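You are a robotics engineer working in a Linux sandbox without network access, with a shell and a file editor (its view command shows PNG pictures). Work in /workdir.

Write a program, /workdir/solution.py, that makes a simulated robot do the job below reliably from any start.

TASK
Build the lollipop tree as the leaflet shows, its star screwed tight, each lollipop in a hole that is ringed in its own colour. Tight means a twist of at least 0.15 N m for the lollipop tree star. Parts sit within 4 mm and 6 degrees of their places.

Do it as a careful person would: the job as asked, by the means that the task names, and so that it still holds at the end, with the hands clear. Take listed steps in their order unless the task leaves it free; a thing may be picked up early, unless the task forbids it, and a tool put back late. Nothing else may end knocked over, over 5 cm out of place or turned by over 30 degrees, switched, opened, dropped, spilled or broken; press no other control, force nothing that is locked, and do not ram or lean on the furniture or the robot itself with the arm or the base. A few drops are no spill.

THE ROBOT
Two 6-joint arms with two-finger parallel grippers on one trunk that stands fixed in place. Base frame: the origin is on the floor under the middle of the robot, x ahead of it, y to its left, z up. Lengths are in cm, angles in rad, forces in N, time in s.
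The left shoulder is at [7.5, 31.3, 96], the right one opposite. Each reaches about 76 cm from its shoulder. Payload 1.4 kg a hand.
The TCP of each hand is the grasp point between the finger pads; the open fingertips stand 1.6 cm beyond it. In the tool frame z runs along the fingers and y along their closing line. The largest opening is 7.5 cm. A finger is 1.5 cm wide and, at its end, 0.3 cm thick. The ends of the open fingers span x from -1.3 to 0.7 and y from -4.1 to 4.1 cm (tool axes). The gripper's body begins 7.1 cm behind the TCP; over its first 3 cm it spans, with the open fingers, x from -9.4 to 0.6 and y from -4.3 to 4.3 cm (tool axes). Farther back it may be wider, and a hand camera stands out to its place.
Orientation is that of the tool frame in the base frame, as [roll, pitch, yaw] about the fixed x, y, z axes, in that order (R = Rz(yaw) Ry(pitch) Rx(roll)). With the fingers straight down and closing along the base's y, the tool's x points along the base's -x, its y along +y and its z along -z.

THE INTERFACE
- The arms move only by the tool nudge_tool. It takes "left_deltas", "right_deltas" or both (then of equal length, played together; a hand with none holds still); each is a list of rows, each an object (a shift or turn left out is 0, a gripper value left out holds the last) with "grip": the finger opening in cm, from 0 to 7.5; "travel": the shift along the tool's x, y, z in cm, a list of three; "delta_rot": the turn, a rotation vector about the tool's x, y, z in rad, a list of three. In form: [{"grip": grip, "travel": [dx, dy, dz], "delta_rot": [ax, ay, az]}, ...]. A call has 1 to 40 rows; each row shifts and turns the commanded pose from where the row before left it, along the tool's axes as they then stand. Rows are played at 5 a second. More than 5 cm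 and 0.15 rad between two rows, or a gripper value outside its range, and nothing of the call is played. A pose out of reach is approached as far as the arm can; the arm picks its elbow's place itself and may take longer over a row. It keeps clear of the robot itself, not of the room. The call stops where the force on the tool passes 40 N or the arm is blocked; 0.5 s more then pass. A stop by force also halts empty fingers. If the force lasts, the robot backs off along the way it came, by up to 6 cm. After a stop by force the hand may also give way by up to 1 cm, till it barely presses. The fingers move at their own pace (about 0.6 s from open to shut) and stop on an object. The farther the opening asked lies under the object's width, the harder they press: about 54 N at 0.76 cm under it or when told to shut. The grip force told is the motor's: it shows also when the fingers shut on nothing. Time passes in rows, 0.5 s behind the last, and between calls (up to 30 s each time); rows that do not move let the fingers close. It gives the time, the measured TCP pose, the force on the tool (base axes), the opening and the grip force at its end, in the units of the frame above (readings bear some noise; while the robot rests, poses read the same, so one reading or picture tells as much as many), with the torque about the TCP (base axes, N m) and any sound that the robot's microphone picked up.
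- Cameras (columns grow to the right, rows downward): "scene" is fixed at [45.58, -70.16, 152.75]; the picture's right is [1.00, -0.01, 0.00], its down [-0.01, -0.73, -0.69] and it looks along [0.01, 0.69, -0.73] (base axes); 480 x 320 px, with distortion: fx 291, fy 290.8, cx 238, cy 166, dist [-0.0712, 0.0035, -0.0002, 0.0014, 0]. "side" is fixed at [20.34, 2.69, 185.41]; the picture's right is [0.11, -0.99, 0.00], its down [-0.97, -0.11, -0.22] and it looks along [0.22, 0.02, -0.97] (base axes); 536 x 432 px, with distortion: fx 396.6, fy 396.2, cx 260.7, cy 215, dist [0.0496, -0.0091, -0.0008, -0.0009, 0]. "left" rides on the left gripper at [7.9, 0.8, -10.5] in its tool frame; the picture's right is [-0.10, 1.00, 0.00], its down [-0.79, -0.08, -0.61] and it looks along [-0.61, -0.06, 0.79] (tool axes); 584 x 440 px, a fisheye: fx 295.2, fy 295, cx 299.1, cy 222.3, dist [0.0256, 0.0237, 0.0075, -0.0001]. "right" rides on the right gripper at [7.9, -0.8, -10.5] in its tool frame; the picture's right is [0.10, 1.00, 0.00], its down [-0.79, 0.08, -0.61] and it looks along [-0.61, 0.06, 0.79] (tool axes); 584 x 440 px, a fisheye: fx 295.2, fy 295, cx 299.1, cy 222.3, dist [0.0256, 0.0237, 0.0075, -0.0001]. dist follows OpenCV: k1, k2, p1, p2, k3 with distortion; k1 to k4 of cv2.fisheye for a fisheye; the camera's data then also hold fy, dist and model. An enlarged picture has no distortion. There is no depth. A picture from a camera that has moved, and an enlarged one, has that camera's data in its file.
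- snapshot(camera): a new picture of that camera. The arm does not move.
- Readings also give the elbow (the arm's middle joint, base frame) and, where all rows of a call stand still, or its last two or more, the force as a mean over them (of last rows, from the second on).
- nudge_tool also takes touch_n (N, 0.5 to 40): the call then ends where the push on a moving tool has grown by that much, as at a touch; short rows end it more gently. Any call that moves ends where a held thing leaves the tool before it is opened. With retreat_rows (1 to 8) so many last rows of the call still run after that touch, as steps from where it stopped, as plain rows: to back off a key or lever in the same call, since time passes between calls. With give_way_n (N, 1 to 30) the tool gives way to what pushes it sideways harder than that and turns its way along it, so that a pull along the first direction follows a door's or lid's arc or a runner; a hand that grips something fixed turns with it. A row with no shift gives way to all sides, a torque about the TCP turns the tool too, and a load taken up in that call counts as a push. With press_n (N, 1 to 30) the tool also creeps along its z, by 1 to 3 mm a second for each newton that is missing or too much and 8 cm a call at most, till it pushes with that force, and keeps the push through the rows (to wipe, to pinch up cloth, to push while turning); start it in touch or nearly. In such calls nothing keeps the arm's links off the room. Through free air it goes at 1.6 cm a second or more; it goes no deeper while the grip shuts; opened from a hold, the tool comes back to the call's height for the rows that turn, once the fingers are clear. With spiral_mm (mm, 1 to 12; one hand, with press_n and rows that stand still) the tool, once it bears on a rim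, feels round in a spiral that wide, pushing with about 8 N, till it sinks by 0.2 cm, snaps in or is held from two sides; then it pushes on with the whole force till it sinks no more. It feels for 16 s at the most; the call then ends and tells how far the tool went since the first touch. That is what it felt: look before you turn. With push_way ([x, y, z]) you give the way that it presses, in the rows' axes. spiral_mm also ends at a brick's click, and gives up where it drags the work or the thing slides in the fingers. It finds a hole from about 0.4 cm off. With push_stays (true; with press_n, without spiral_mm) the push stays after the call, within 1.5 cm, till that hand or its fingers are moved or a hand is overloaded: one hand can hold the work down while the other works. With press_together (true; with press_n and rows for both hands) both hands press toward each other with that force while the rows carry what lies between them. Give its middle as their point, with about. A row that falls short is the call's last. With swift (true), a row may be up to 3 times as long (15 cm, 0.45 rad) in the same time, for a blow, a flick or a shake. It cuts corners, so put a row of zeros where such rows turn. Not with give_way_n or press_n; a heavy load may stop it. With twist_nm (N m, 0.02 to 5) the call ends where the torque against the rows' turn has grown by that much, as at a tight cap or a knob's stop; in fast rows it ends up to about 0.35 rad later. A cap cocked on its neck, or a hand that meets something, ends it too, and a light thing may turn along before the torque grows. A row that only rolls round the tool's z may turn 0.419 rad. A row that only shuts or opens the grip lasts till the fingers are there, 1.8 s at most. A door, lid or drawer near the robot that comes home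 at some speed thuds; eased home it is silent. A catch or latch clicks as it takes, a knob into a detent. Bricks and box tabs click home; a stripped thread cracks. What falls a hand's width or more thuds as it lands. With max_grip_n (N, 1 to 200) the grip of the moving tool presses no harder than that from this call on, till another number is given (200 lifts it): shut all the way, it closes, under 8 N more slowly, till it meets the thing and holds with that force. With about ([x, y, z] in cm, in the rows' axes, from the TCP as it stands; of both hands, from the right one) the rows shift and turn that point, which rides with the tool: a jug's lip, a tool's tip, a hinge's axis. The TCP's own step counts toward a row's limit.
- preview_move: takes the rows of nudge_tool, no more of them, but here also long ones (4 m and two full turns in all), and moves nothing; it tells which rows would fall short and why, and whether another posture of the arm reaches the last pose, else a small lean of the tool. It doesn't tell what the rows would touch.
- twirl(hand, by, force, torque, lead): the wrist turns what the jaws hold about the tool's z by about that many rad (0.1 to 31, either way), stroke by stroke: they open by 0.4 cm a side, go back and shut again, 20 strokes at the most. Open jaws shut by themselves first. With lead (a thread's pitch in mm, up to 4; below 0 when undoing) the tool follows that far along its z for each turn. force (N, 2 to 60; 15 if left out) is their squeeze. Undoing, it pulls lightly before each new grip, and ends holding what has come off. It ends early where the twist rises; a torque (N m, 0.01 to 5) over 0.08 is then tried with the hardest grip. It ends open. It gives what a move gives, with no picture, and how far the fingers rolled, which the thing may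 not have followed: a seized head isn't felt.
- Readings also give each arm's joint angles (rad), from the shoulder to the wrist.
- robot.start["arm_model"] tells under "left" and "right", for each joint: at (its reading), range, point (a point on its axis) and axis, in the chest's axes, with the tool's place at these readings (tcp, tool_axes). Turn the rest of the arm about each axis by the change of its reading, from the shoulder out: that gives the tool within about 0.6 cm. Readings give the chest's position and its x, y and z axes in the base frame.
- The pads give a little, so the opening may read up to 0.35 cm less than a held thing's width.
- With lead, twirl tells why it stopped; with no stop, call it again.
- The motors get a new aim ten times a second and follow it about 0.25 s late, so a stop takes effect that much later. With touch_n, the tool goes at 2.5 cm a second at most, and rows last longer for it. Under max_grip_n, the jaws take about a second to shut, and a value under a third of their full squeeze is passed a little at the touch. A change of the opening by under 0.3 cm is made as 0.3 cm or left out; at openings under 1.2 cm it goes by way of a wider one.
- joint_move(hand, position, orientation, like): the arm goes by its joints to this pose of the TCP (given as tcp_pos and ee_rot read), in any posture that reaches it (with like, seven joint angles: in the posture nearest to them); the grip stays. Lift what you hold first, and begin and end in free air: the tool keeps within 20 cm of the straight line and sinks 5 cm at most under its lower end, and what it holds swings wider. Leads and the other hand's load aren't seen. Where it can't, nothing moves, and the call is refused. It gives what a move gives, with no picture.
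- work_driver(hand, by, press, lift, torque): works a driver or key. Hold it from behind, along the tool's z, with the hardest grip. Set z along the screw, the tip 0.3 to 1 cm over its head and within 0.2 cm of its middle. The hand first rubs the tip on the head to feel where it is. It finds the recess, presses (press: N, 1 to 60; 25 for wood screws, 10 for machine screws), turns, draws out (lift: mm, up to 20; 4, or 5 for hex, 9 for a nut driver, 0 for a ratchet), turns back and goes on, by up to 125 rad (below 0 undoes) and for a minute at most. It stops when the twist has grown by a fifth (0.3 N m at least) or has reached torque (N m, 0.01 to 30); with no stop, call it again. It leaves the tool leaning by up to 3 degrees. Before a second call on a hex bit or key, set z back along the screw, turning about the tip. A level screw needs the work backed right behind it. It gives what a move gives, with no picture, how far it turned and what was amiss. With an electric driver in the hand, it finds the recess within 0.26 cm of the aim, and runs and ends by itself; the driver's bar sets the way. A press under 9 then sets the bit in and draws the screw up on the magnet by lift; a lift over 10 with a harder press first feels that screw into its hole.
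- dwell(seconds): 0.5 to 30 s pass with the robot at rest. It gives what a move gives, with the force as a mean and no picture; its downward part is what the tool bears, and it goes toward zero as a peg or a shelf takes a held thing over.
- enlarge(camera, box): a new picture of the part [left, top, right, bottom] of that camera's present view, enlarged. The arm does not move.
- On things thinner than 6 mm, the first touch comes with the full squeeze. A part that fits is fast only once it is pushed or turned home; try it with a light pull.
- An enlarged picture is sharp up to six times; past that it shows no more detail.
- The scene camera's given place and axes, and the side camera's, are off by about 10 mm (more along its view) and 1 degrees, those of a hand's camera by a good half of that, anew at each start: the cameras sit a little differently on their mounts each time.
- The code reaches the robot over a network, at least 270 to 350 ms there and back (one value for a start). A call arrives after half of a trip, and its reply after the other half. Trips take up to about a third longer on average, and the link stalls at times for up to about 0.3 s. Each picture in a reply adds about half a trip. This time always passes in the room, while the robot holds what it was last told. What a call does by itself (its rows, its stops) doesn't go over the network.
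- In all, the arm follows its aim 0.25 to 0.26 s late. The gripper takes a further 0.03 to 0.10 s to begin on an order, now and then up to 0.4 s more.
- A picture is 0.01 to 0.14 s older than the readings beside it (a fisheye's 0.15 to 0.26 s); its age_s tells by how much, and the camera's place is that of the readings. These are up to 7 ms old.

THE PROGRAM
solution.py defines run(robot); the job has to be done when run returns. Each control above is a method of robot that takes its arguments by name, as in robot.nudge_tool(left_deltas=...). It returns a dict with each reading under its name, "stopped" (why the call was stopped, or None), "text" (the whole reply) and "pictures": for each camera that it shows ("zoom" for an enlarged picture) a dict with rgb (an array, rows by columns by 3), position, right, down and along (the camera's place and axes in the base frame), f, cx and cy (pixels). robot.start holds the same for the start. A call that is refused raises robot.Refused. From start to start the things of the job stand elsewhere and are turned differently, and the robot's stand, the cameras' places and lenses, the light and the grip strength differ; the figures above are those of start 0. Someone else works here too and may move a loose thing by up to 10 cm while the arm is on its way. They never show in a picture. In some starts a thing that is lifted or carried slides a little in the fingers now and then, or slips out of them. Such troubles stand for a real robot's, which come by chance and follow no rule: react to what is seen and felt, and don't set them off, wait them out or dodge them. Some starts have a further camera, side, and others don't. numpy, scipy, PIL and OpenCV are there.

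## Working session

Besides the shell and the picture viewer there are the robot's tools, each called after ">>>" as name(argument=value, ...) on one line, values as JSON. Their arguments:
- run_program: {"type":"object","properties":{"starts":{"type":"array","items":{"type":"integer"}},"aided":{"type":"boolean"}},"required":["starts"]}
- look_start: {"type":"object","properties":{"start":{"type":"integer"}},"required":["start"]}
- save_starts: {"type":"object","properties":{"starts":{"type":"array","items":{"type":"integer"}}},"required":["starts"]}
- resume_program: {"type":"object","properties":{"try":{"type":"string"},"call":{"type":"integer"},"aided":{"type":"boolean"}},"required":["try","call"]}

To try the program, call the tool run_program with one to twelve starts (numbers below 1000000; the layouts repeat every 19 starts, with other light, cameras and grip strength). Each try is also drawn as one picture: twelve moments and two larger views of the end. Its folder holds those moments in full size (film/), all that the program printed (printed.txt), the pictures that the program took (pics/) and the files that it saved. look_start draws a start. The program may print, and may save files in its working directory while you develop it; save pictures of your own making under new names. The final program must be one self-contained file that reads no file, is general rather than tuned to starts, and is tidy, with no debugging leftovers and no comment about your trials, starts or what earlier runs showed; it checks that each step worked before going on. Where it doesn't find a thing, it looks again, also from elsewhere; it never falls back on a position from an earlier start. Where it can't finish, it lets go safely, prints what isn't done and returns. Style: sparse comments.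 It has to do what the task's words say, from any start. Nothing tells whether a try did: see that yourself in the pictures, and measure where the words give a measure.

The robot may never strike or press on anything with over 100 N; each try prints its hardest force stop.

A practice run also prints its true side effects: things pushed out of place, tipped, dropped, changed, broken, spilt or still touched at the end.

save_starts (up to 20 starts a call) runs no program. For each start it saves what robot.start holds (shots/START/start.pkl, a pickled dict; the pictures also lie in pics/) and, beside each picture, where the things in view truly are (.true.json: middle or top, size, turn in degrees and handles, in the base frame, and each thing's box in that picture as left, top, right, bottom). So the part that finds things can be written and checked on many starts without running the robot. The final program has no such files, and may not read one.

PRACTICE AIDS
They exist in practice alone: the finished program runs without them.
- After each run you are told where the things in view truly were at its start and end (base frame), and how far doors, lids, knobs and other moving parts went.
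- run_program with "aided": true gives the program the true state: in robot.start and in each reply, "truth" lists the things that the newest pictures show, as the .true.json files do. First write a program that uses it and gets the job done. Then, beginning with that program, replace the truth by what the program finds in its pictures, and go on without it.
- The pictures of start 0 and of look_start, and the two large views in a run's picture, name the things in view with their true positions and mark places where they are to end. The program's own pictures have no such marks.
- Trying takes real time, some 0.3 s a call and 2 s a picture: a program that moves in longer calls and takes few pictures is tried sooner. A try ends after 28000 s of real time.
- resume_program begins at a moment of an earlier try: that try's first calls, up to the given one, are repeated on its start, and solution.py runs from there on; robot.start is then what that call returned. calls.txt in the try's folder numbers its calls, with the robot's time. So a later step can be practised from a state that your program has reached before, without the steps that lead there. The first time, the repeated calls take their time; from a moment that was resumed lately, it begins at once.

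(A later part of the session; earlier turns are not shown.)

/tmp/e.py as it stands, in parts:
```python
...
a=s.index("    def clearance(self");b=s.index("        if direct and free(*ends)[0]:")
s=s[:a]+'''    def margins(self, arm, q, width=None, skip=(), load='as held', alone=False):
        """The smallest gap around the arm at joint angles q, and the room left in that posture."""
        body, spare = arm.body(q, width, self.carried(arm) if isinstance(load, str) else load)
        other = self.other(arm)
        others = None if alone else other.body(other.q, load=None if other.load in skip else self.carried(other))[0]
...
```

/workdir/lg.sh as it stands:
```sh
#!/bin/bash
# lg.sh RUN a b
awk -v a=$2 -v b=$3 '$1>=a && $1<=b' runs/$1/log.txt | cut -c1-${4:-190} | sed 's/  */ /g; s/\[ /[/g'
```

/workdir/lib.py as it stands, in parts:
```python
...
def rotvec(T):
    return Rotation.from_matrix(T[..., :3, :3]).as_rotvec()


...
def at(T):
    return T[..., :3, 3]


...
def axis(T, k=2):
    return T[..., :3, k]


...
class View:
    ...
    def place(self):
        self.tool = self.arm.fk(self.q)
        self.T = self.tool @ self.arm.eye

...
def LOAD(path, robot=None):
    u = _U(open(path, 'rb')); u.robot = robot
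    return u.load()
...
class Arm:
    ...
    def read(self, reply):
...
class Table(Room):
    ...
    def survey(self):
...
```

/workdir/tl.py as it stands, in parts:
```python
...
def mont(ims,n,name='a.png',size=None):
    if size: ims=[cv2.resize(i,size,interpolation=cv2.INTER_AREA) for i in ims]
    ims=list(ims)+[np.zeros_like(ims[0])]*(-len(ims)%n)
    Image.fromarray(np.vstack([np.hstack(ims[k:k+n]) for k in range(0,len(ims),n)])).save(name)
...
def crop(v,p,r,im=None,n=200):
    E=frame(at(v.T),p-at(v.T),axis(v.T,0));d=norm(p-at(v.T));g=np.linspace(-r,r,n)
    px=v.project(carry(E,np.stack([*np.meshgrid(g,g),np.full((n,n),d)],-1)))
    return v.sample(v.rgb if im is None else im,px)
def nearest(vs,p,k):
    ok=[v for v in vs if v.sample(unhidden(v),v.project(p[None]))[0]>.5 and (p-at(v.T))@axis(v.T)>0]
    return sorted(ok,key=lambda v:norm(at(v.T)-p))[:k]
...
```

View /workdir/a.png

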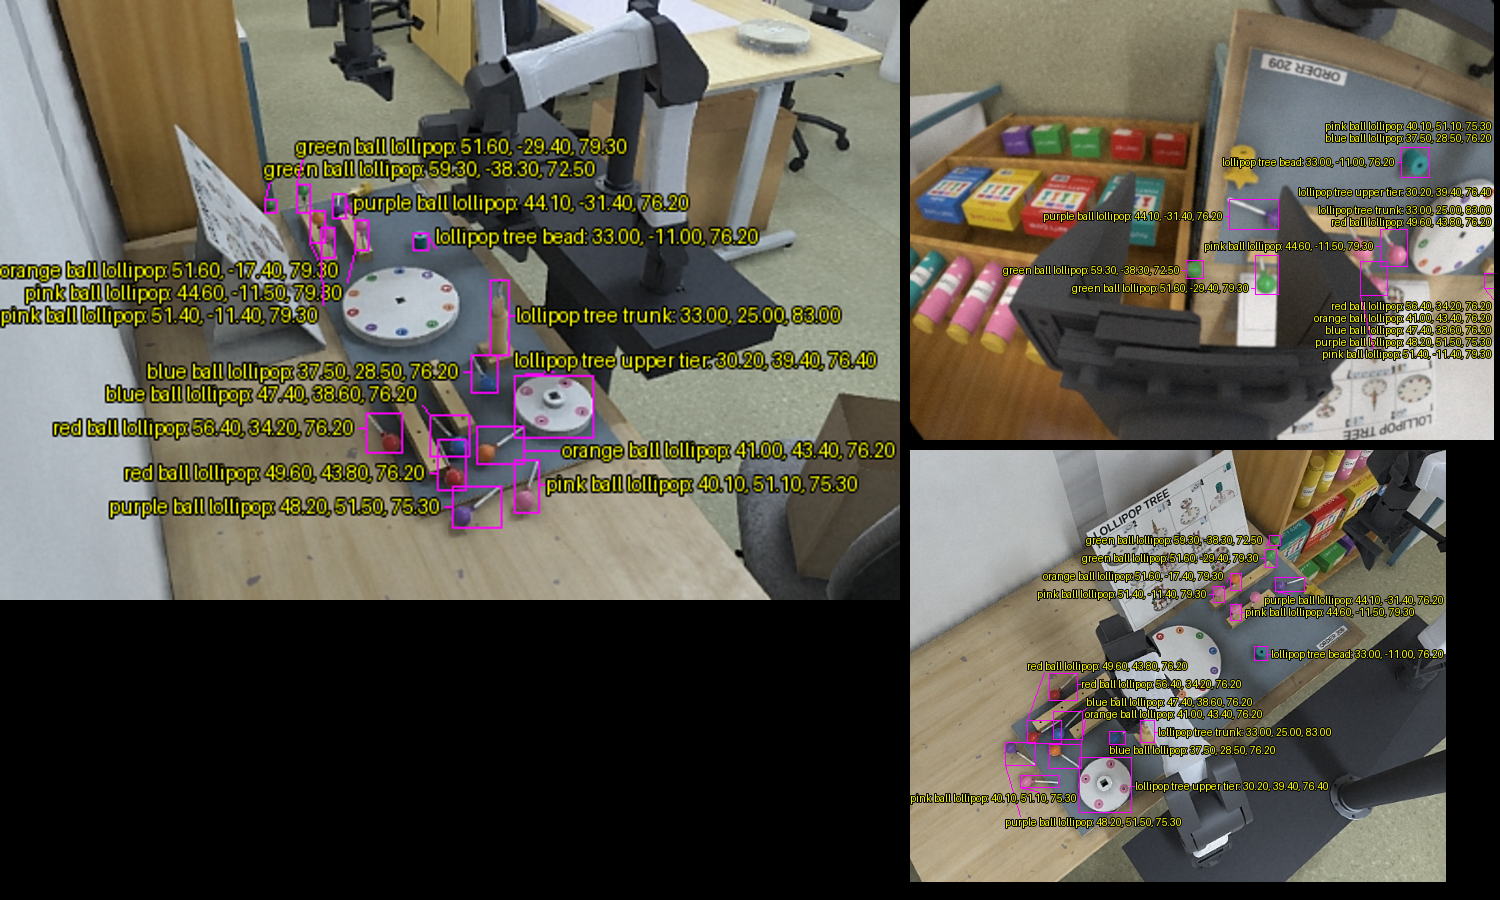

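```bash
cd /workdir; cat > t39.py <<'E'
exec(open('tl.py').read())
t,=LOAD('runs/060_start17/at752.pkl')
for x in t.things:
    if x.label=='green': print(x.name,x.placed,at(x.T),axis(x.T),getattr(x,'quality',0)); g=x if not x.placed else globals().get('g')
print('base',at(t.base),'mat',at(t.mat),np.degrees(rotvec(t.mat)),t.mat_size)
for s in t.fixtures: print(at(s.T),s.half,np.degrees(rotvec(s.T)))
s,tr=LOAD('runs/060_start17/survey.pkl')
for v in s.views: v.arm=[a for a in t.arms if a.name==v.arm.name][0];v.place()
p=at(g.T)
vs=nearest(s.views,p,8)
print([ (at(v.T)) for v in vs])
mont([crop(v,p,9,n=375) for v in vs],4)
E
python t39.py; cat dev/p6.py
```

```text
green lollipop True [45.72 -2.6  83.24] [-0.06 -0.11  0.99] 0.6159420289855072
green lollipop False [ 57.27 -39.36  75.36] [-0.98  0.18  0.04] 0.21904761904761905
base [43.54  6.58 77.45] mat [39.93  6.67 75.15] [ 0.    0.   -0.62] [15.91 42.88]
[39.93  6.67 73.65] [15.91 42.88  1.5 ] [ 0.    0.   -0.62]
[58.18 29.97 70.7 ] [37.91 69.38  3.55] [ 0.    0.   -0.62]
[ 75.78 -68.11  95.15] [19.25 28.5  90.  ] [ 0.    0.   -0.62]
[87.78  1.15 95.15] [ 8.   97.88 90.  ] [ 0.    0.   -0.62]
[ 77.72 -10.84  84.73] [18.   22.27 12.75] [ -0.32 -63.02  -0.53]
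[51.8  34.06 76.3 ] [ 1.39 10.78  1.15] [ 0.   0.  -0.9]
[ 51.32 -21.04  76.3 ] [ 1.4  10.69  1.15] [ 0.    0.   -0.61]
[44.77 31.14 76.3 ] [1.48 7.78 1.15] [ 0.    0.   -0.79]
[ 44.35 -18.04  76.3 ] [1.4  7.78 1.15] [ 0.    0.   -0.63]
[33.27 24.67 76.3 ] [2.54 2.59 1.15] [ 0.    0.   -0.35]
[array([ 45.39, -35.49, 110.85]), array([ 43.64, -19.27, 105.17]), array([ 37.53, -52.15, 106.51]), array([ 34.49, -38.86, 109.13]), array([ 35.81, -26.95, 108.4 ]), array([ 19.94, -35.69, 104.57]), array([ 33.18,  13.47, 113.04]), array([ 29.68,  20.5 , 109.95])]


# ---------------------------------------------------------------- choosing grasps

BACK = 6.0
NEVER = 1e3
REGRASP = 16
NOTCHES = 48


class Grasp:
    """A tool pose in a part's frame that closes on the part's axis at a height, slanted from that axis.

    bother counts against taking the part this way and finish against setting it in place this way."""

    def __init__(self, zone, width, height, slant, depth, roll=0, across=-0.3, skew=0, bother=0.0, finish=NEVER):
        self.zone, self.width, self.bother, self.finish = zone, width, bother, finish
        self.point = np.array([across, 0, depth])
        self.G = pose(height * Z) @ turn(Z, np.radians(roll)) @ turn(X, np.radians(skew)) @ turn(Y, PI - np.radians(slant)) @ pose(-self.point)

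    def follows(self, grasp):
        return self.zone != grasp.zone or self.zone == 'side'


def blind(G):
    """Whether a lollipop's ball hides its stick from the camera of a hand that holds the ball in pose G."""
    return angle(-axis(inv(G)), at(inv(G)) - [7.9, 0, -10.5]) < 0.4 and norm(at(G)) < 2


def grasps_of(kind):
    steep = [s * sign for s in range(45, 136, 15) for sign in (1, -1)]
    if kind == 'lollipop':
        upright = itertools.product(range(-10, 41, 10), (-40, -30, -15, 15, 30, 40), [0.9])
        lying = itertools.product((60, 80, 100), (-30, 30), [0.85])
        for slant, skew, depth in [*itertools.product(range(-120, 121, 10), [0], (0.5, 0.85)), *upright, *lying]:
            finish = ((slant - 10) / 23) ** 2 + (skew / 50) ** 2 + (slant < 0) if -10 <= slant <= 50 else NEVER
            grasp = Grasp('ball', 2.62, 0, slant, depth, across=-0.2, skew=skew, bother=depth, finish=finish)
            grasp.bother += 8 * blind(grasp.G)
            yield grasp
        for height, slant, (depth, risk) in itertools.product((2.8, 3.4, 4.2, 5.2, 6.2), steep, ((0.6, 0.2), (0.95, 0.9), (1.2, 3))):
            yield Grasp('stick', 2 * STICK, -height, slant, depth, bother=risk + 0.2 * abs(height - 4.2) + abs(abs(slant) - 90) / 60)
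    if kind == 'trunk':
        for slant in range(-100, 101, 10):
            yield Grasp('shaft', SQUARE, 9.4, slant, 0.3, finish=((slant - 35) / 30) ** 2 if 0 <= slant <= 70 else NEVER)
        for height, slant, roll, depth in itertools.product((2.5, 4), steep, range(0, 90, 15), (0.3, 0.7)):
            yield Grasp('body', 3.0, height, slant, depth, roll, bother=depth + 0.2 * abs(height - 4) + abs(abs(slant) - 90) / 60)
    if kind == 'tier':
        for slant, roll in itertools.product(range(0, 51, 10), range(0, 90, 10)):
            yield Grasp('hub', 3.3, DISC + 0.1 + 0.5 * np.sin(np.radians(slant)), slant, 1.6, roll, 0.1, finish=((slant - 10) / 20) ** 2)
    if kind == 'bead':
        for slant, height in itertools.product(range(-170, 181, 10), (0.9, 1.3, 1.7)):
            yield Grasp('side', 2.8, height, slant, 0.7, bother=abs(height - 1.5), finish=((slant - 20) / 30) ** 2 if 0 <= slant <= 70 else NEVER)
    if kind == 'star':
        for slant in range(-100, 101, 10):
            yield Grasp('plate', 1.12, 3.9 + 0.2 * (10 < slant < 80), slant, 0.7, finish=((slant - 50) / 50) ** 2 if 0 <= slant <= 90 else NEVER)
        for slant, roll, depth in itertools.product(steep, range(0, 180, 15), (0.5, 0.9)):
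            yield Grasp('hub', 2.65, 0.75, slant, depth, roll, 0, bother=depth + abs(abs(slant) - 90) / 60,
                        finish=1 + (slant / 90) ** 2 if 50 < slant < 100 else NEVER)


def suits(grasp, kind):
    """Whether the hand gets there without meeting the rest of the part."""
    shut, coming = spheres(grasp.G, hand(grasp.width + 0.16)), spheres(grasp.G @ pose(-np.arange(0.5, BACK)[:, None] * Z), hand(grasp.width + 0.6))
    return min(gaps(shut, SOLIDS[kind]).min(), gaps(coming, SOLIDS[kind]).min()) > -0.02


GRASPS = {kind: [g for g in grasps_of(kind) if suits(g, kind)] for kind in SHAPES}
SYMMETRY = {'lollipop': 24, 'trunk': 4, 'tier': 4, 'bead': 24, 'star': 2}
ENTRY = {'lollipop': -TIP, 'trunk': -PEG, 'tier': 0, 'bead': 0, 'star': 0}
SUNK = {'lollipop': 1.5, 'trunk': PEG, 'tier': SHAFT - BODY, 'bead': ROD - BODY - HUB, 'star': 0}
RISE = {'lollipop': 3.0, 'trunk': 3.0, 'tier': 8.0, 'bead': 4.8, 'star': 2.2}


def spins(count):
    return turn(Z, np.arange(count) * 2 * PI / count)


def pinch(gap):
    """The cost of a narrow gap."""
    return np.where(gap > -0.1, 5 * np.exp(-np.maximum(gap, -0.1) / 0.25) + 0.5 * np.exp(-np.abs(gap)), NEVER)


def strain(q):
    """The cost of a posture near the joints' limits or the stretched arm."""
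    room = leeway(q)
    return np.where(room > 0.03, 2 * np.exp(-np.abs(room) / 0.08) + 2 * np.exp(-(np.nan_to_num(q[..., 2]) - LOW[2]).clip(0) / 0.15), NEVER)


def sweeps(cost):
    """From costs for each notch of a full turn, how many notches the hand can go on clockwise from each."""
    return np.cumprod([np.roll(cost < 2.5, k, -2) for k in range(32)], 0).sum(0) - 1


def padded(balls):
    return balls * [1, 1, 1, 1.25] + [0, 0, 0, 0.12]


def crowding(arm, hold, width, G, widths):
    """The cost of a second hand taking a part at each of G while the first has it in a hold."""
    first = padded(np.vstack([spheres(hold @ pose(-back * Z), arm.gripper(width + 1.2)) for back in (0, 2.5, 5)]))
    gap = np.zeros(len(G))
    for width in set(widths):
        second = spheres(G[widths == width] @ pose(-np.array([0, 3])[:, None, None] * Z), padded(arm.gripper(width + 1.6)))
        gap[widths == width] = gaps(second, [], first).min((0, 2))
    return pinch(gap / 2 - 0.1)


class Planner(Table):
    passing = {}

    def awkwardness(self, kind):
        """For each grasp, how hard it is to hand the part on from it."""
        if kind not in self.passing:
            grasps, costs = GRASPS[kind], []
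            for grasp in grasps:
                others = [g for g in grasps if g.follows(grasp)]
                others = self.random.choice([g for g in others if g.finish < 2] or others or grasps, 60)
                G = self.random.choice(spins(SYMMETRY[kind]), 60) @ np.array([g.G for g in others])
                costs.append(np.sort(crowding(self.arms[0], grasp.G, grasp.width, G, np.array([g.width for g in others])))[1])
            self.passing[kind] = 3 + 2 * np.array(costs)
        return self.passing[kind]

    def trial(self, arm, T, stages, skip, give=0.0):
        """The cost of tool poses, each tried in stages: a shift in the room, a step back and an opening.

        give is how far the hand may count on being pushed aside at the end of its way."""
        paths = [arm.ik(pose(shift) @ T @ pose(-back * Z)) for shift, back, _ in stages]
        cost = np.max([strain(q) for q in paths], 0)
        gap = np.full(cost.shape, FAR)
        for q, (shift, back, width) in zip(paths, stages):
            alive = (cost < NEVER) & (gap > -0.1)
            more = give * max(1 - (back + norm(shift)) / 2, 0)
            gap[alive] = np.minimum(gap[alive], self.clearance(arm, q[alive], width, skip, None, alone=True) + more)
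        return cost + pinch(gap)

    def blindness(self, eyes, points, thing, others=None):
        """From 0 to 1, how nearly other things or spheres hide one of a thing's points from each of the eyes."""
        lines = points[..., None, :] + (eyes[:, None, None] - points[..., None, :]) * np.linspace(0.1, 0.85, 18)[:, None]
        free = gaps(np.pad(lines, [(0, 0)] * 3 + [(0, 1)]), self.solids([thing]), others).min((1, 2))
        return np.clip(1 - free / 0.7, 0, 1) ** 2

    def settings(self, arm, thing, holds, width, places):
        """Tool poses that set the thing in each place, for each hold and each way round, and their costs."""
        T = np.asarray(places)[:, None, None] @ spins(4 if SYMMETRY[thing.kind] == 4 else NOTCHES)[:, None] @ np.asarray(holds)
        rise, loose = RISE[thing.kind], width + 0.8
        stages = [(0 * Z, back, loose) for back in (0, 1.5, 3, 5)] + [(z * Z, 0, width) for z in (rise / 2, rise)]
        cost = self.trial(arm, T, stages, [thing])
        alive = cost < NEVER
        slim, hover = thing.kind == 'lollipop', (SUNK[thing.kind] + 0.9) * Z
        shown = carry((T @ inv(np.asarray(holds)))[alive], hover + (ENTRY[thing.kind] + np.array([[0], [3]][:1 + slim])) * Z)
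        cost[alive] += (3 + 7 * slim) * self.blindness(at(T[alive] @ arm.eye) + hover, shown, thing)
        if thing.kind == 'star':
            cost += 4 * (1 - sweeps(cost).clip(0, 18) / 18)
        return T, cost

    def outlook(self, thing, places):
        """For each arm and grasp, the cost of getting the thing into a place from there."""
        grasps = GRASPS[thing.kind]
        last = [k for k, g in enumerate(grasps) if g.finish < NEVER]
        costs = {arm: np.full(len(grasps), NEVER) for arm in self.arms}
        for arm in self.arms:
            for width in {grasps[k].width for k in last}:
                alike = [k for k in last if grasps[k].width == width]
                cost = self.settings(arm, thing, [grasps[k].G for k in alike], width, places)[1]
                costs[arm][alike] = 1.5 * cost.min((0, 1)) + [grasps[k].finish for k in alike]
        passing = np.array([[g.bother if g.follows(held) else NEVER for g in grasps] for held in grasps]) + self.awkwardness(thing.kind)[:, None]
        for arm in self.arms * 2:
            costs[arm] = np.minimum(costs[arm], (passing + costs[self.other(arm)]).min(1))
        return {arm: np.minimum(cost, min(c.min() for c in costs.values()) + REGRASP) for arm, cost in costs.items()}

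    def best_pick(self, thing, outlook):
        """Cost, arm, grasp, its pose on the thing and the opening for the best way to pick the thing up."""
        grasps = GRASPS[thing.kind]
        G = spins(SYMMETRY[thing.kind])[:, None] @ np.array([g.G for g in grasps])
        T = thing.T @ G
        widths = np.array([g.width for g in grasps])
        best, shown = (NEVER, None, None, None, None), thing.middle - np.array([0 * Z, 5 * Z][:1 + thing.placed])
        for (spare, give), arm, width in itertools.product(((1.6, 0), (0.8, 0), (0.8, 0.7)), self.arms, sorted(set(widths))):
            base = outlook[arm] + [g.bother for g in grasps] + pinch(np.array(spare / 2)) + 0.5 * (1 + axis(T)[..., 2]) + 22 * give
            for failed in thing.failures:
                base = base + 8 * np.exp(-(norm(T - failed).sum(-1) / 1.5) ** 2)
            chosen = np.argwhere((widths == width) & (base < best[0]) & (axis(T)[..., 2] < -0.1))
            stages = [(0 * Z, back, width + spare) for back in (0, 1, 2, 3.5)] + [(0 * Z, BACK, 5), (4 * Z, 0, width)]
            if len(chosen):
                tools = T[tuple(chosen.T)]
                cost = base[tuple(chosen.T)] + self.trial(arm, tools, stages, [thing], give)
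                alive = cost < best[0]
                for back in 0, 4:
                    cost[alive] += 4 * self.blindness(at(tools[alive] @ pose(-back * Z) @ arm.eye), shown, thing)
                if thing.placed:
                    cost += strain(arm.ik(frame(at(thing.T), Z, axis(thing.T, 0)) @ G[tuple(chosen.T)]))
                spin, k = chosen[np.argmin(cost)]
                if cost.min() < best[0]:
                    best = (cost.min(), arm, grasps[k], G[spin, k], width + spare)
        return best

    def best_meeting(self, giver, outlook, limit):
        """The giver's joint angles, and the taker's grasp with its pose on the thing, for handing the load over; or None."""
        thing, taker = giver.load, self.other(giver)
        grasps = GRASPS[thing.kind]
        G = spins(SYMMETRY[thing.kind])[:, None] @ np.array([g.G for g in grasps])
        cost = np.tile(outlook[taker] + [g.bother if g.follows(giver.grasp) else NEVER for g in grasps], (len(G), 1))
        alive = cost < min(cost.min() + 4, limit)
        cost[~alive] = NEVER
        cost[alive] += crowding(giver, giver.hold, giver.width, G[alive], np.array([g.width for g in grasps])[alive.nonzero()[1]])
        options = np.argwhere(cost < min(cost.min() + 2.5, NEVER))
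        if cost.min() > limit:
            return None

        count = 30000
        spots = carry(self.mat, self.random.uniform([-8, -24, 7], [12, 24, 26], (count, 3)))
        tools = pose(spots, Rotation.from_quat(self.random.normal(size=(count, 4))).as_matrix())
        q = giver.ik(tools)
        keep = np.flatnonzero((strain(q) < 1) & (axis(tools)[:, 2] < 0.3))[:1500]
        keep = keep[self.clearance(giver, q[keep], alone=True) > 2.5]
        pairs = np.repeat(keep, 60)
        spin, k = options[self.random.integers(len(options), size=len(pairs))].T
        T = tools[pairs] @ inv(giver.hold) @ G[spin, k]
        total = (cost[spin, k] + strain(q[pairs]) + strain(taker.ik(T)) + 0.08 * (spots[pairs, 2] - self.floor)
                 + 0.3 * np.abs(q[pairs] - giver.q).max(1) + 2.0 * (norm(spots[pairs, :2] - self.base[:2, 3]) < 14))
        LOG('   meeting', len(options), cost.min(), len(keep), (total < NEVER).sum(), total.min()) if OFF == '2' else 0  #D
        for n in np.argsort(total)[:min(400, (total < NEVER).sum())]:
            path = taker.ik(T[n] @ pose(-np.array([0, 3, BACK])[:, None] * Z))
            away = giver.ik(tools[pairs[n]] @ pose(-np.array([0, 5])[:, None] * Z))
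            if strain(np.r_[path, away]).max() < 1.5 and self.clearance(giver, away, alone=True).min() > 2:
                if self.clearance(taker, path, 5, alone=True).min() > 2 and self.apart(giver, away, taker, path, grasps[k[n]].width + 1.6):
                    return q[pairs[n]], grasps[k[n]], G[spin[n], k[n]]
        return None

    @staticmethod
    def apart(giver, away, taker, path, width):
        first, second = giver.body(away)[0].reshape(-1, 4), taker.body(path, width)[0].reshape(-1, 4)
        return gaps(padded(first), [], padded(second)).min() > 0
```

View /workdir/a.png

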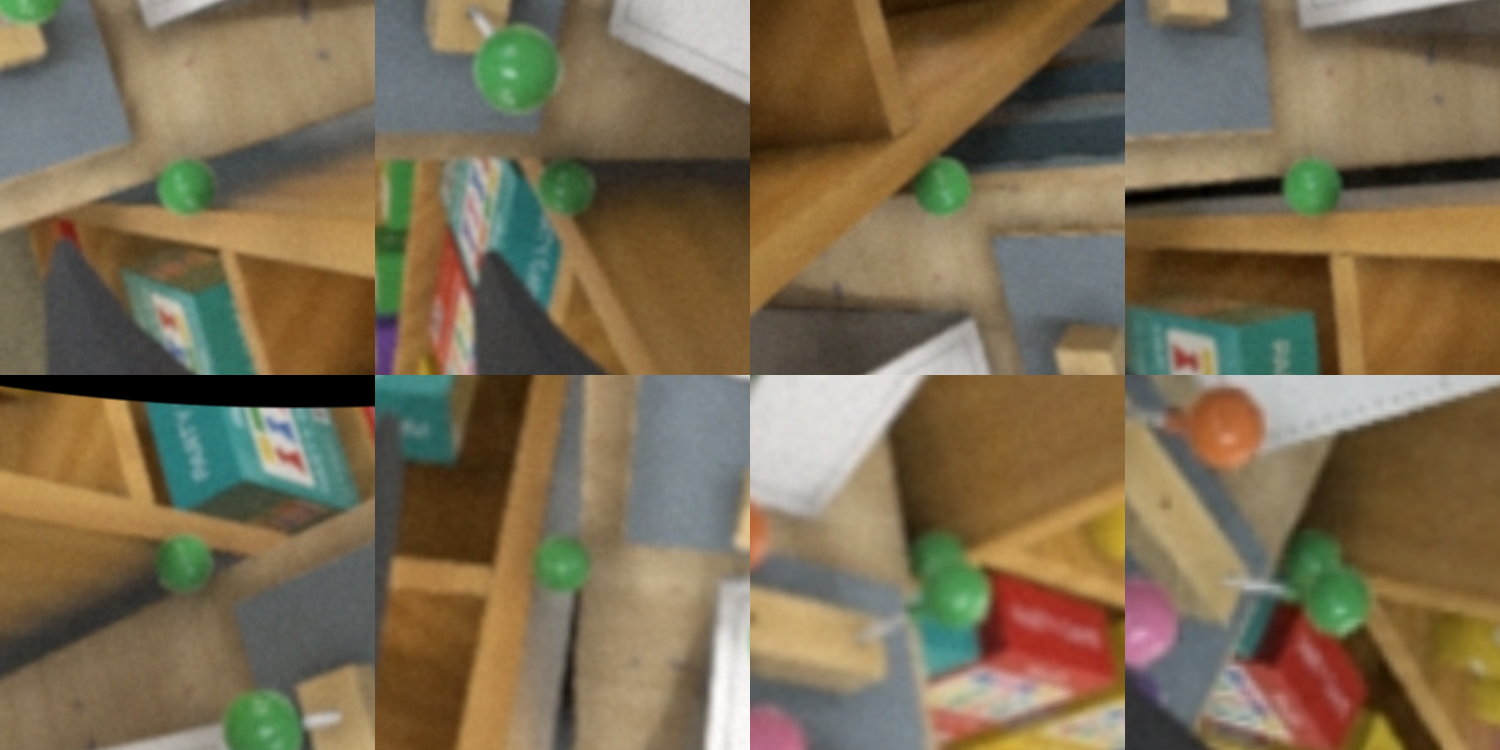

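```bash
cd /workdir; awk '$1>=1236' runs/060_start3/log.txt | grep -E "ROUND|push \[.*9\.6|PUSHED|SEEN pink|TROUBLE|LEAN|pick " | sed 's/  */ /g; s/truth//; s/array//g' | awk '/push \[/ {p=($0 ~ /9\.6/)} /PUSHED/ && !p {next} {print}' | cut -c1-135 | head -130
```

```text
1236 SEEN pink [3.25 3.25 9.6 ] [0.68 0.69] [0.71 0.72] [0.64 0.67]  ([51.9, 10.7, 89.7], 9, -70.0)
1236 SEEN pink [ 3.25 -3.25 9.6 ] [-0.61 0.55] [-0.54 0.55] [-0.68 0.56]  ([51.9, 10.7, 89.7], 9, -70.0)
1236 SEEN pink [-3.25 3.25 9.6 ] [ 0.7 -0.66] [ 0.72 -0.7 ] [ 0.68 -0.63]  ([45.4, 11.0, 89.7], 8, -72.0)
1236 SEEN pink [-3.25 -3.25 9.6 ] [0.55 0.53] [0.54 0.54] [0.56 0.52]  ([45.1, 3.5, 89.7], 7, -178.0)
1236 ROUND 7 True ['green', 'blue', 'orange', 'purple', 'pink', 'pink', 'pink', 'pink'] 2045.5
1321 push [ 3.25 -3.25 9.6 ] from [-0.61 0.55 0. ] to [0.16 0.65 0. ] 4.14 ('right', 3.5, ([ 0.46, 0.45, -0.77]), ([ 0., -1., -0.])) 21
1364 PUSHED [0.25 0.5 0. ] ([51.9, 10.7, 89.7], 9, -70.0) 2274.2
1364 push [ 3.25 -3.25 9.6 ] from [0.25 0.5 0. ] to [ 0.16 -0.16 0. ] 2.94 ('left', 0, ([ 0.35, -0.36, -0.87]), ([ 1., 0., -0.])) 2274.
1381 PUSHED [ 0.28 -0.15 0. ] ([45.1, 3.5, 89.7], 7, -178.0) 2298.4
1381 push [3.25 3.25 9.6 ] from [0.68 0.69 0. ] to [-0.16 -0.16 0. ] -6.35 ('left', 1.7, ([ 0.14, -0.55, -0.82]), ([0.83, 0.01, 0.55]))
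1405 PUSHED [ 0.21 -0.69 0. ] ([52.2, 9.9, 89.7], 6, -70.0) 2329.9
1405 push [3.25 3.25 9.6 ] from [ 0.21 -0.69 0. ] to [0.16 0.16 0. ] 3.17 ('left', 3.5, ([ 0.21, -0.21, -0.96]), ([ 0. , -0.96, -0.3 ])
1422 PUSHED [0.71 0.17 0. ] ([52.1, 10.5, 89.7], 6, -70.0) 2356.3
1422 push [3.25 3.25 9.6 ] from [0.71 0.17 0. ] to [-0.16 0.16 0. ] 0.2 ('left', 1.7, ([ 0.24, -0.24, -0.94]), ([ 1., -0., 0.])) 2356.3
1440 PUSHED [-0.23 0.75 0. ] ([51.5, 10.3, 89.7], 6, -71.0) 2381.6
1440 push [3.25 3.25 9.6 ] from [-0.23 0.75 0. ] to [-0.16 -0.16 0. ] 3.7 ('right', 0, ([ 0.36, 0.35, -0.87]), ([ 1., 0., -0.])) 2381.6
1459 PUSHED [-0.23 -0.13 0. ] ([51.8, 10.0, 89.7], 2, -69.0) 2412.0
1459 push [-3.25 3.25 9.6 ] from [ 0.7 -0.66 0. ] to [-0.16 0.16 0. ] -6.28 ('left', 1.7, ([ 0.01, -0.55, -0.83]), ([0.83, 0.02, 0.55])
1483 PUSHED [-0.71 -0.13 0. ] ([45.7, 10.2, 89.7], 6, -72.0) 2450.0
1483 push [-3.25 3.25 9.6 ] from [-0.71 -0.13 0. ] to [ 0.16 -0.16 0. ] 2.4 ('left', 3.5, ([ 0.08, -0.33, -0.94]), ([ 0.05, 0.96, -0.29
1505 PUSHED [ 0.2 -0.67 0. ] ([45.6, 10.8, 89.7], 6, -70.0) 2476.6
1505 push [-3.25 3.25 9.6 ] from [ 0.2 -0.67 0. ] to [0.16 0.16 0. ] -0.87 ('left', 1.7, ([ 0.12, -0.12, -0.99]), ([1., 0., 0.])) 2476.
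1521 PUSHED [0.72 0.28 0. ] ([45.0, 10.6, 89.7], 6, -71.0) 2496.2
1521 push [-3.25 3.25 9.6 ] from [0.72 0.28 0. ] to [-0.16 0.16 0. ] 2.02 ('right', 0, ([ 0.77, -0.02, -0.64]), ([ 0.83, -0. , 0.55])) 
1542 PUSHED [-0.14 0.74 0. ] ([45.2, 10.1, 89.7], 6, -70.0) 2526.2
1542 push [-3.25 3.25 9.6 ] from [-0.14 0.74 0. ] to [-0.16 -0.16 0. ] -2.16 ('left', 1.7, ([ 0.49, 0.29, -0.82]), ([ 0.83, -0. , 0.55]
1565 PUSHED [ 0.08 -0.24 0. ] ([45.5, 10.6, 89.7], 1, -70.0) 2560.7
1565 push [-3.25 -3.25 9.6 ] from [0.55 0.53 0. ] to [-0.16 -0.16 0. ] -4.39 ('left', 1.7, ([ 0.34, -0.01, -0.94]), ([ 1. , -0.02, -0.0
1587 PUSHED [-0.26 -0.14 0. ] ([45.2, 4.1, 89.7], 2, -178.0) 2587.7
1611 SEEN pink [3.25 3.25 9.6 ] [-0.29 -0.04] [-0.28 -0.02] [-0.31 -0.07]  ([51.8, 10.0, 89.7], 2, -69.0)
1611 SEEN pink [ 3.25 -3.25 9.6 ] [ 0.56 -0.18] [ 0.61 -0.16] [ 0.51 -0.21]  ([45.2, 4.1, 89.7], 2, -178.0)
1611 SEEN pink [-3.25 3.25 9.6 ] [ 0.7 -0.33] [ 0.73 -0.35] [ 0.67 -0.31]  ([45.3, 10.8, 89.7], 7, -70.0)
1611 SEEN pink [-3.25 -3.25 9.6 ] [-0.28 -0.12] [-0.25 -0.15] [-0.31 -0.09]  ([45.2, 4.1, 89.7], 2, -178.0)
1611 ROUND 6 True ['pink', 'pink'] 2649.3
1611 push [ 3.25 -3.25 9.6 ] from [ 0.56 -0.18 0. ] to [-0.16 -0.16 0. ] 2.55 ('right', 0, ([ 0.07, 0.84, -0.53]), ([ 0.83, -0. , 0.55]
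1631 PUSHED [-0.1 -0.66 0. ] ([45.2, 4.1, 89.7], 2, -178.0) 2677.4
1631 push [ 3.25 -3.25 9.6 ] from [-0.1 -0.66 0. ] to [-0.16 0.16 0. ] -0.91 ('left', 1.7, ([ 0.49, 0.29, -0.82]), ([ 0.83, -0. , 0.55]
1655 PUSHED [0.59 0.28 0. ] ([51.8, 9.9, 89.7], 3, -69.0) 2714.2
1655 push [ 3.25 -3.25 9.6 ] from [0.59 0.28 0. ] to [-0.16 0.16 0. ] 2.71 ('right', 0, ([ 0.07, 0.84, -0.53]), ([0.83, 0. , 0.55])) 27
1679 PUSHED [-0.19 0.48 0. ] ([51.8, 9.9, 89.7], 3, -70.0) 2748.1
1679 push [ 3.25 -3.25 9.6 ] from [-0.19 0.48 0. ] to [-0.16 -0.16 0. ] 3.81 ('left', 0, ([ 0.35, -0.36, -0.87]), ([ 1., 0., -0.])) 274
1695 PUSHED [-0.63 -0.09 0. ] ([45.2, 4.1, 89.7], 2, -178.0) 2770.2
1695 push [ 3.25 -3.25 9.6 ] from [-0.63 -0.09 0. ] to [ 0.16 -0.16 0. ] 3.7 ('right', 3.5, ([ 0.36, 0.35, -0.87]), ([-0., -1., -0.])) 
1711 PUSHED [-0.01 -0.16 0. ] ([45.2, 4.1, 89.7], 2, -178.0) 2792.4
1711 push [-3.25 3.25 9.6 ] from [ 0.7 -0.33 0. ] to [-0.16 -0.16 0. ] 1.98 ('right', 0, ([ 0.77, -0.02, -0.64]), ([ 0.83, -0. , 0.55])
1735 PUSHED [-0.23 -0.63 0. ] ([45.8, 10.6, 89.7], 6, -70.0) 2823.1
1735 push [-3.25 3.25 9.6 ] from [-0.23 -0.63 0. ] to [-0.16 0.16 0. ] -0.6 ('left', 1.7, ([ 0.12, -0.12, -0.99]), ([ 1., -0., 0.])) 28
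1753 PUSHED [-0.04 0.12 0. ] ([45.4, 10.3, 89.7], 1, -72.0) 2847.8
1777 SEEN pink [3.25 3.25 9.6 ] [-0.54 -0.04] [-0.53 -0.06] [-0.55 -0.02]  ([51.7, 9.9, 89.7], 4, -70.0)
1777 SEEN pink [ 3.25 -3.25 9.6 ] [ 0.03 -0.09] [ 0.08 -0.07] [-0.01 -0.1 ]  ([45.3, 4.2, 89.7], 5, -178.0)
1777 SEEN pink [-3.25 3.25 9.6 ] [-0.05 0.16] [-0.03 0.15] [-0.06 0.16]  ([45.4, 10.3, 89.7], 1, -72.0)
1777 SEEN pink [-3.25 -3.25 9.6 ] [-0.55 -0.18] [-0.55 -0.15] [-0.55 -0.21]  ([45.3, 4.2, 89.7], 5, -178.0)
1777 ROUND 5 True ['pink', 'pink'] 2895.2
1777 push [3.25 3.25 9.6 ] from [-0.54 -0.04 0. ] to [ 0.16 -0.16 0. ] 8.62 ('left', 3.5, ([ 0.17, -0.74, -0.65]), ([-0.34, 0.85, -0.4 
1804 PUSHED [-0.76 0.25 0. ] ([51.5, 9.9, 89.7], 6, -70.0) 2949.2
1804 push [3.25 3.25 9.6 ] from [-0.76 0.25 0. ] to [0.16 0.16 0. ] 9.19 ('left', 3.5, ([ 0.17, -0.74, -0.65]), ([-0.34, 0.85, -0.4 ]))
1853 PUSHED [0.25 0.77 0. ] ([51.8, 10.6, 89.7], 7, -70.0) 3030.8
1853 push [3.25 3.25 9.6 ] from [0.25 0.77 0. ] to [ 0.16 -0.16 0. ] 2.85 ('right', 0, ([ 0.46, 0.45, -0.77]), ([ 1., -0., 0.])) 3030.8
1855 TROUBLE Trouble('the right arm finds no way') 
1855 pick pink lollipop 1.63 left ball [51.54 10.58 93.16] axis in tool [-0.17 -0.26 -0.95] 4.22 3035.2
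1871 LEAN pink lollipop [0.62 0.76 5.92]  ([51.9, 10.7, 89.7], 9, -69.0) 3055.3
1871 push [3.25 3.25 9.6 ] from [0.62 0.76 0. ] to [-0.16 -0.16 0. ] -6.32 ('left', 1.7, ([ 0.04, -0.55, -0.83]), ([0.83, 0.08, 0.55]))
1895 PUSHED [-0.2 -0.22 0. ] ([51.8, 10.0, 89.7], 2, -69.0) 3088.5
1895 push [-3.25 -3.25 9.6 ] from [-0.55 -0.18 0. ] to [ 0.16 -0.16 0. ] 4.2 ('right', 3.5, ([ 0.49, 0.24, -0.84]), ([ 0.09, 0.85, -0.5
1900 push [-3.25 -3.25 9.6 ] from [-0.53 -0.54 0. ] to [-0.65 0.16 0. ] -1.08 ('right', 1.7, ([ 0.59, -0.2 , -0.78]), ([ 0.83, -0. , 0.
1922 PUSHED [-0.58 0.14 0. ] ([45.5, 4.0, 89.7], 5, -172.0) 3125.1
1922 push [-3.25 -3.25 9.6 ] from [-0.58 0.14 0. ] to [0.16 0.16 0. ] 4.57 ('right', 3.5, ([-0.03, 0.67, -0.74]), ([ 0.26, -0.85, -0.45
1942 PUSHED [ 0.16 -0.56 0. ] ([44.9, 4.1, 89.7], 5, -171.0) 3152.8
1942 push [-3.25 -3.25 9.6 ] from [ 0.16 -0.56 0. ] to [0.16 0.16 0. ] -0.98 ('right', 1.7, ([ 0.59, -0.2 , -0.78]), ([ 0.83, -0. , 0.5
1964 PUSHED [-0.04 0.59 0. ] ([45.4, 3.7, 89.7], 5, -169.0) 3183.3
1964 push [-3.25 -3.25 9.6 ] from [-0.04 0.59 0. ] to [-0.16 -0.16 0. ] -0.46 ('right', 1.7, ([ 0.24, 0.24, -0.94]), ([ 1., -0., -0.]))
1982 PUSHED [-0.57 -0.14 0. ] ([45.4, 4.2, 89.7], 5, -169.0) 3208.5
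2008 SEEN pink [3.25 3.25 9.6 ] [-0.23 -0.23] [-0.24 -0.28] [-0.22 -0.18]  ([51.9, 10.0, 89.7], 2, -69.0)
2008 SEEN pink [ 3.25 -3.25 9.6 ] [-0.56 0.3 ] [-0.54 0.3 ] [-0.59 0.3 ]  ([51.9, 10.0, 89.7], 2, -69.0)
2008 SEEN pink [-3.25 3.25 9.6 ] [ 0.68 -0.67] [ 0.74 -0.71] [ 0.63 -0.63]  ([45.4, 10.9, 89.7], 9, -69.0)
2008 SEEN pink [-3.25 -3.25 9.6 ] [-0.59 -0.1 ] [-0.59 -0.1 ] [-0.6 -0.11]  ([45.4, 4.2, 89.7], 5, -169.0)
2008 ROUND 4 True ['pink', 'pink', 'pink'] 3266.1
2008 push [ 3.25 -3.25 9.6 ] from [-0.56 0.3 0. ] to [0.16 0.16 0. ] 3.73 ('right', 3.5, ([ 0.46, 0.45, -0.77]), ([ 0., -1., -0.])) 326
2025 PUSHED [-0.17 0.5 0. ] ([51.9, 10.0, 89.7], 2, -69.0) 3291.4
2025 push [ 3.25 -3.25 9.6 ] from [-0.17 0.5 0. ] to [-0.16 -0.16 0. ] 4.08 ('left', 0, ([ 0.35, -0.36, -0.87]), ([ 1., 0., -0.])) 3291
2044 PUSHED [-0.65 -0.14 0. ] ([45.4, 4.2, 89.7], 5, -169.0) 3316.0
2044 push [ 3.25 -3.25 9.6 ] from [-0.65 -0.14 0. ] to [ 0.16 -0.16 0. ] 3.61 ('right', 3.5, ([ 0.36, 0.35, -0.87]), ([-0., -1., -0.]))
2065 PUSHED [ 0.16 -0.19 0. ] ([45.4, 4.2, 89.7], 5, -169.0) 3344.1
2065 push [-3.25 -3.25 9.6 ] from [-0.59 -0.1 0. ] to [ 0.16 -0.16 0. ] 4.92 ('right', 3.5, ([ 0.37, 0.37, -0.85]), ([ 0. , -0.85, -0.5
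2079 PUSHED [ 0.1 -0.15 0. ] ([45.1, 3.9, 89.7], 1, -168.0) 3363.7
2079 push [-3.25 3.25 9.6 ] from [ 0.68 -0.67 0. ] to [-0.16 0.16 0. ] -6.28 ('left', 1.7, ([-0. , -0.55, -0.83]), ([0.83, 0.01, 0.55])
2105 PUSHED [-0.07 0.71 0. ] ([45.1, 10.1, 89.7], 6, -69.0) 3400.6
2105 push [-3.25 3.25 9.6 ] from [-0.07 0.71 0. ] to [-0.16 -0.16 0. ] -1.84 ('left', 1.7, ([ 0.49, 0.29, -0.82]), ([ 0.83, -0. , 0.55]
2125 PUSHED [ 0.72 -0.24 0. ] ([45.2, 10.8, 89.7], 6, -68.0) 3432.7
2125 push [-3.25 3.25 9.6 ] from [ 0.72 -0.24 0. ] to [-0.16 -0.16 0. ] 2.05 ('right', 0, ([ 0.77, -0.02, -0.64]), ([ 0.83, -0. , 0.55]
2149 PUSHED [-0.23 -0.63 0. ] ([45.8, 10.5, 89.7], 6, -69.0) 3468.0
2149 push [-3.25 3.25 9.6 ] from [-0.23 -0.63 0. ] to [-0.16 0.16 0. ] -0.6 ('left', 1.7, ([ 0.12, -0.12, -0.99]), ([1., 0., 0.])) 3468
2164 PUSHED [-0.66 0.25 0. ] ([45.5, 10.0, 89.7], 6, -69.0) 3490.1
2164 push [-3.25 3.25 9.6 ] from [-0.66 0.25 0. ] to [0.16 0.16 0. ] 2.34 ('left', 3.5, ([ 0.08, -0.33, -0.94]), ([ 0.05, 0.96, -0.29])
2178 PUSHED [0.16 0.32 0. ] ([45.1, 10.3, 89.7], 2, -69.0) 3507.3
2208 SEEN pink [3.25 3.25 9.6 ] [-0.73 -0.68] [-0.67 -0.66] [-0.79 -0.7 ]  ([51.8, 9.7, 89.7], 9, -69.0)
2208 SEEN pink [ 3.25 -3.25 9.6 ] [-0.59 0.53] [-0.57 0.51] [-0.61 0.55]  ([51.8, 9.7, 89.7], 9, -69.0)
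2208 SEEN pink [-3.25 3.25 9.6 ] [0.1 0.34] [0.12 0.31] [0.08 0.38]  ([45.1, 10.3, 89.7], 2, -69.0)
2208 SEEN pink [-3.25 -3.25 9.6 ] [ 0.07 -0.03] [ 0.08 -0.04] [ 0.07 -0.03]  ([45.1, 3.9, 89.7], 0, -168.0)
2208 ROUND 3 True ['pink', 'pink'] 3568.5
2208 push [3.25 3.25 9.6 ] from [-0.73 -0.68 0. ] to [-0.65 0.16 0. ] 4.79 ('left', 3.5, ([ 0.08, -0.33, -0.94]), ([-0.05, -0.96, -0.29
2225 PUSHED [-0.61 0.17 0. ] ([51.5, 10.0, 89.7], 6, -69.0) 3599.8
2225 push [3.25 3.25 9.6 ] from [-0.61 0.17 0. ] to [0.16 0.16 0. ] 8.99 ('left', 3.5, ([ 0.17, -0.74, -0.65]), ([-0.34, 0.85, -0.4 ]))
2280 PUSHED [ 0.24 -0.65 0. ] ([52.3, 10.1, 89.7], 6, -69.0) 3692.4
2280 push [3.25 3.25 9.6 ] from [ 0.24 -0.65 0. ] to [0.16 0.16 0. ] 2.8 ('left', 3.5, ([ 0.21, -0.21, -0.96]), ([-0. , -0.96, -0.3 ]))
2297 PUSHED [0.72 0.09 0. ] ([52.1, 10.5, 89.7], 6, -69.0) 3716.2
2297 push [3.25 3.25 9.6 ] from [0.72 0.09 0. ] to [-0.16 0.16 0. ] 0.52 ('left', 1.7, ([ 0.24, -0.24, -0.94]), ([ 1., -0., 0.])) 3716.
2315 PUSHED [-0.09 0.31 0. ] ([51.7, 10.3, 89.7], 2, -69.0) 3743.6
2315 push [ 3.25 -3.25 9.6 ] from [-0.59 0.53 0. ] to [-0.65 -0.16 0. ] 3.9 ('left', 0, ([ 0.24, -0.24, -0.94]), ([ 1., -0., 0.])) 3743
2334 PUSHED [-0.61 -0.18 0. ] ([45.1, 3.9, 89.7], 0, -168.0) 3769.4
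2334 push [ 3.25 -3.25 9.6 ] from [-0.61 -0.18 0. ] to [ 0.16 -0.16 0. ] 3.37 ('right', 3.5, ([ 0.36, 0.35, -0.87]), ([-0., -1., -0.]))
2359 PUSHED [ 0.23 -0.07 0. ] ([45.1, 3.9, 89.7], 0, -168.0) 3801.9
2385 SEEN pink [3.25 3.25 9.6 ] [-0.07 0.26] [-0.04 0.26] [-0.1 0.26]  ([51.7, 10.3, 89.7], 2, -69.0)
2385 SEEN pink [ 3.25 -3.25 9.6 ] [ 0.22 -0.07] [ 0.18 -0.07] [ 0.26 -0.07]  ([45.1, 3.9, 89.7], 0, -168.0)
2385 SEEN pink [-3.25 3.25 9.6 ] [0. 0.74] [0.01 0.72] [-0.01 0.76]  ([45.1, 10.1, 89.7], 6, -69.0)
2385 SEEN pink [-3.25 -3.25 9.6 ] [ 0.06 -0.05] [ 0.08 -0.05] [ 0.03 -0.05]  ([45.1, 3.9, 89.7], 0, -168.0)
2385 ROUND 2 True ['red', 'pink'] 3860.8
2387 TROUBLE Trouble('the left arm finds no way') 
2387 pick red lollipop 1.58 left ball [39.1 6.47 83.44] axis in tool [-0. 0. -1.] 4.22 3867.8
2405 LEAN red lollipop [ 0.71 -0.01 5.8 ]  ([39.3, 7.1, 80.0], 6, -157.0) 3892.8
2405 push [-3.25 3.25 9.6 ] from [0. 0.74 0. ] to [ 0.16 -0.16 0. ] -2.36 ('left', 1.7, ([ 0.49, 0.29, -0.82]), ([ 0.83, -0. , 0.55])) 
2423 PUSHED [ 0.21 -0.12 0. ] ([45.3, 10.5, 89.7], 1, -70.0) 3917.1
2447 SEEN pink [3.25 3.25 9.6 ] [-0.09 0.7 ] [-0.05 0.7 ] [-0.14 0.7 ]  ([51.5, 10.4, 89.7], 6, -69.0)
2447 SEEN pink [ 3.25 -3.25 9.6 ] [0.27 0.06] [0.3 0.06] [0.23 0.05]  ([45.1, 3.9, 89.7], 0, -168.0)
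2447 SEEN pink [-3.25 3.25 9.6 ] [ 0.2 -0.08] [ 0.2 -0.11] [ 0.21 -0.05]  ([45.3, 10.5, 89.7], 1, -70.0)
2447 SEEN pink [-3.25 -3.25 9.6 ] [ 0.08 -0.05] [ 0.07 -0.04] [ 0.09 -0.06]  ([45.1, 3.9, 89.7], 0, -168.0)
2447 ROUND 1 True ['green'] 3969.9
2464 PUSHED [ 0.01 -0.59 0. ] ([50.9, -1.5, 80.0], 5, 168.0) 3994.4
2490 SEEN pink [3.25 3.25 9.6 ] [-0.11 0.72] [-0.08 0.75] [-0.14 0.69]  ([51.5, 10.4, 89.7], 6, -69.0)
2490 SEEN pink [ 3.25 -3.25 9.6 ] [0.27 0.05] [0.32 0.06] [0.22 0.04]  ([45.1, 3.9, 89.7], 0, -168.0)
```

```bash
cd /workdir; ./lg.sh 060_start17 618 642 150 | cut -c1-150; ./lg.sh 060_start18 555 575 150 | cut -c1-150; ./lg.sh 060_start14 275 300 150 | cut -c1-170; sed -n '288,295p' runs/060_start14/calls.txt | cut -c1-250
```

```text
621 spot orange lollipop [0.26 0.14 0.16] [-0. 0. -0.] q 0.82
623 spot orange lollipop [0.02 0.02 -0.02] [-0. 0. -0.] q 0.8
629 take right ball off [-0.01 0.02 -0.06] [-0.22 0.13 0.03]
630 width 2.49 2.62 57.6
632 lifted [-0.42 -0.26 0.34] [1.01 0.47 3.69]
633 bound [-0.45 -0.18 0.24] [1.04 0.4 2.39] [6.5 0.9 -4.1]
634 bound [-0.36 -0.13 0.3 ] [1.8 0.86 2.33] [3.9 -0.8 -6.1]
635 bound [-0.84 -0.45 0.27] [0.83 0.29 2.36] [7.6 2.5 -8.1]
636 bound [-0.5 -0.5 1.12] [1.71 0.38 1.51] [-7.2 -0.9 -1.6]
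637 bound [-0.58 -0.26 1.22] [1.15 1.17 1.41] [3.1 -1.5 -1.3]
638 lifted [0.26 0.24 3.64] [0.33 -0.03 0.39]
639 evidence 5.96 4.76
639 hold orange lollipop right [-0.48 0.05 0.68] [-0.16 0.43 -0.89] moved [-0.29 0.05 -0.28] 4.76 q 0.76
639 setting 0.43 0.36 least 0.65
642 to [0.21 -0.07 0.9 ] tip [0.05 -0.08 0.79] tilt [-0.09 0.17 0.03] F [-4.8 -1.5 -0.5]
556 tree [0.07 0.04 0.21] [-0.23 -0.07 -0.09] q 0.58
556 ball [0.63 -0.03 5.8 ] from [0.47 -0. 5.83] q 0.91
556 LEAN purple lollipop [0.63 -0.03 5.8 ] truth ([50.9, 12.3, 80.0], 5, 179.0) 890.1
556 FILLED purple [7.12 5.17 0. ] 890.1
556 pick orange lollipop 2.09 right ball [51.38 -18.58 82.53] axis in tool [-0.15 0.5 -0.85] 4.22 890.1
561 spot orange lollipop [0.21 0.1 0.18] [-0. 0. 0.] q 0.88
563 spot orange lollipop [0.01 -0. 0. ] [-0. 0. -0.] q 0.71
566 take right ball off [0. 0.04 -0. ] [0.05 0.27 0.07]
567 width 2.52 2.62 52.9
569 lifted [-0.24 -0.01 0.44] [0.85 0.15 3.64]
570 bound [-0.25 -0.01 0.35] [0.86 0.15 2.33] [6.3 0.3 -2.7]
571 bound [-0.06 0. 0.36] [1.67 0.17 2.32] [-6. -0.3 -4.8]
572 bound [-0.24 -0.01 2.24] [0.16 0.13 0.44] [5.7 0.4 -0.9]
573 lifted [0.55 0.07 3.6 ] [0.06 0.07 0.48]
574 evidence 6.68 3.45
574 hold orange lollipop right [-0.08 0.08 1.08] [-0.15 0.55 -0.82] moved [0.13 0.08 0.17] 3.45 q 0.64
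574 setting 0.17 0.36 least 0.65
275 trace [0.02 -0.04 -1.3 ] tip [-0.01 0.06 -0.67] tilt [0.21 0.02 -0.09] F [1. -0.9 2.9]
281 FILLED star [0. 0. 14.35] 448.5
284 spot star [-0.01 0.42 0.08] [1.35 2.94 -0.91] q 0.95
284 stroke left 7 [0.17 -0.06 13.72] 450.4
286 width 1.15 1.12 36.2
291 stop left astray [50.78 11.15 98.49] [-11.6 -2.4 -6.5] 2.97
293 stop left astray [24.28 37.94 108.82] [2.2 0.6 1.1] 2.97
298 spot star [-0.21 0.25 -0.14] [-1.06 0.51 -0.39] q 0.94
298 stroke right 12 [0.02 0.09 13.76] 474.4
300 width 1.15 1.12 33.8
288 458.8 s nudge_tool
289 460.3 s nudge_tool
290 461.5 s nudge_tool
291 463.2 s nudge_tool
292 463.6 s preview_move
293 468.2 s nudge_tool
294 468.7 s preview_move
295 470.1 s nudge_tool
```

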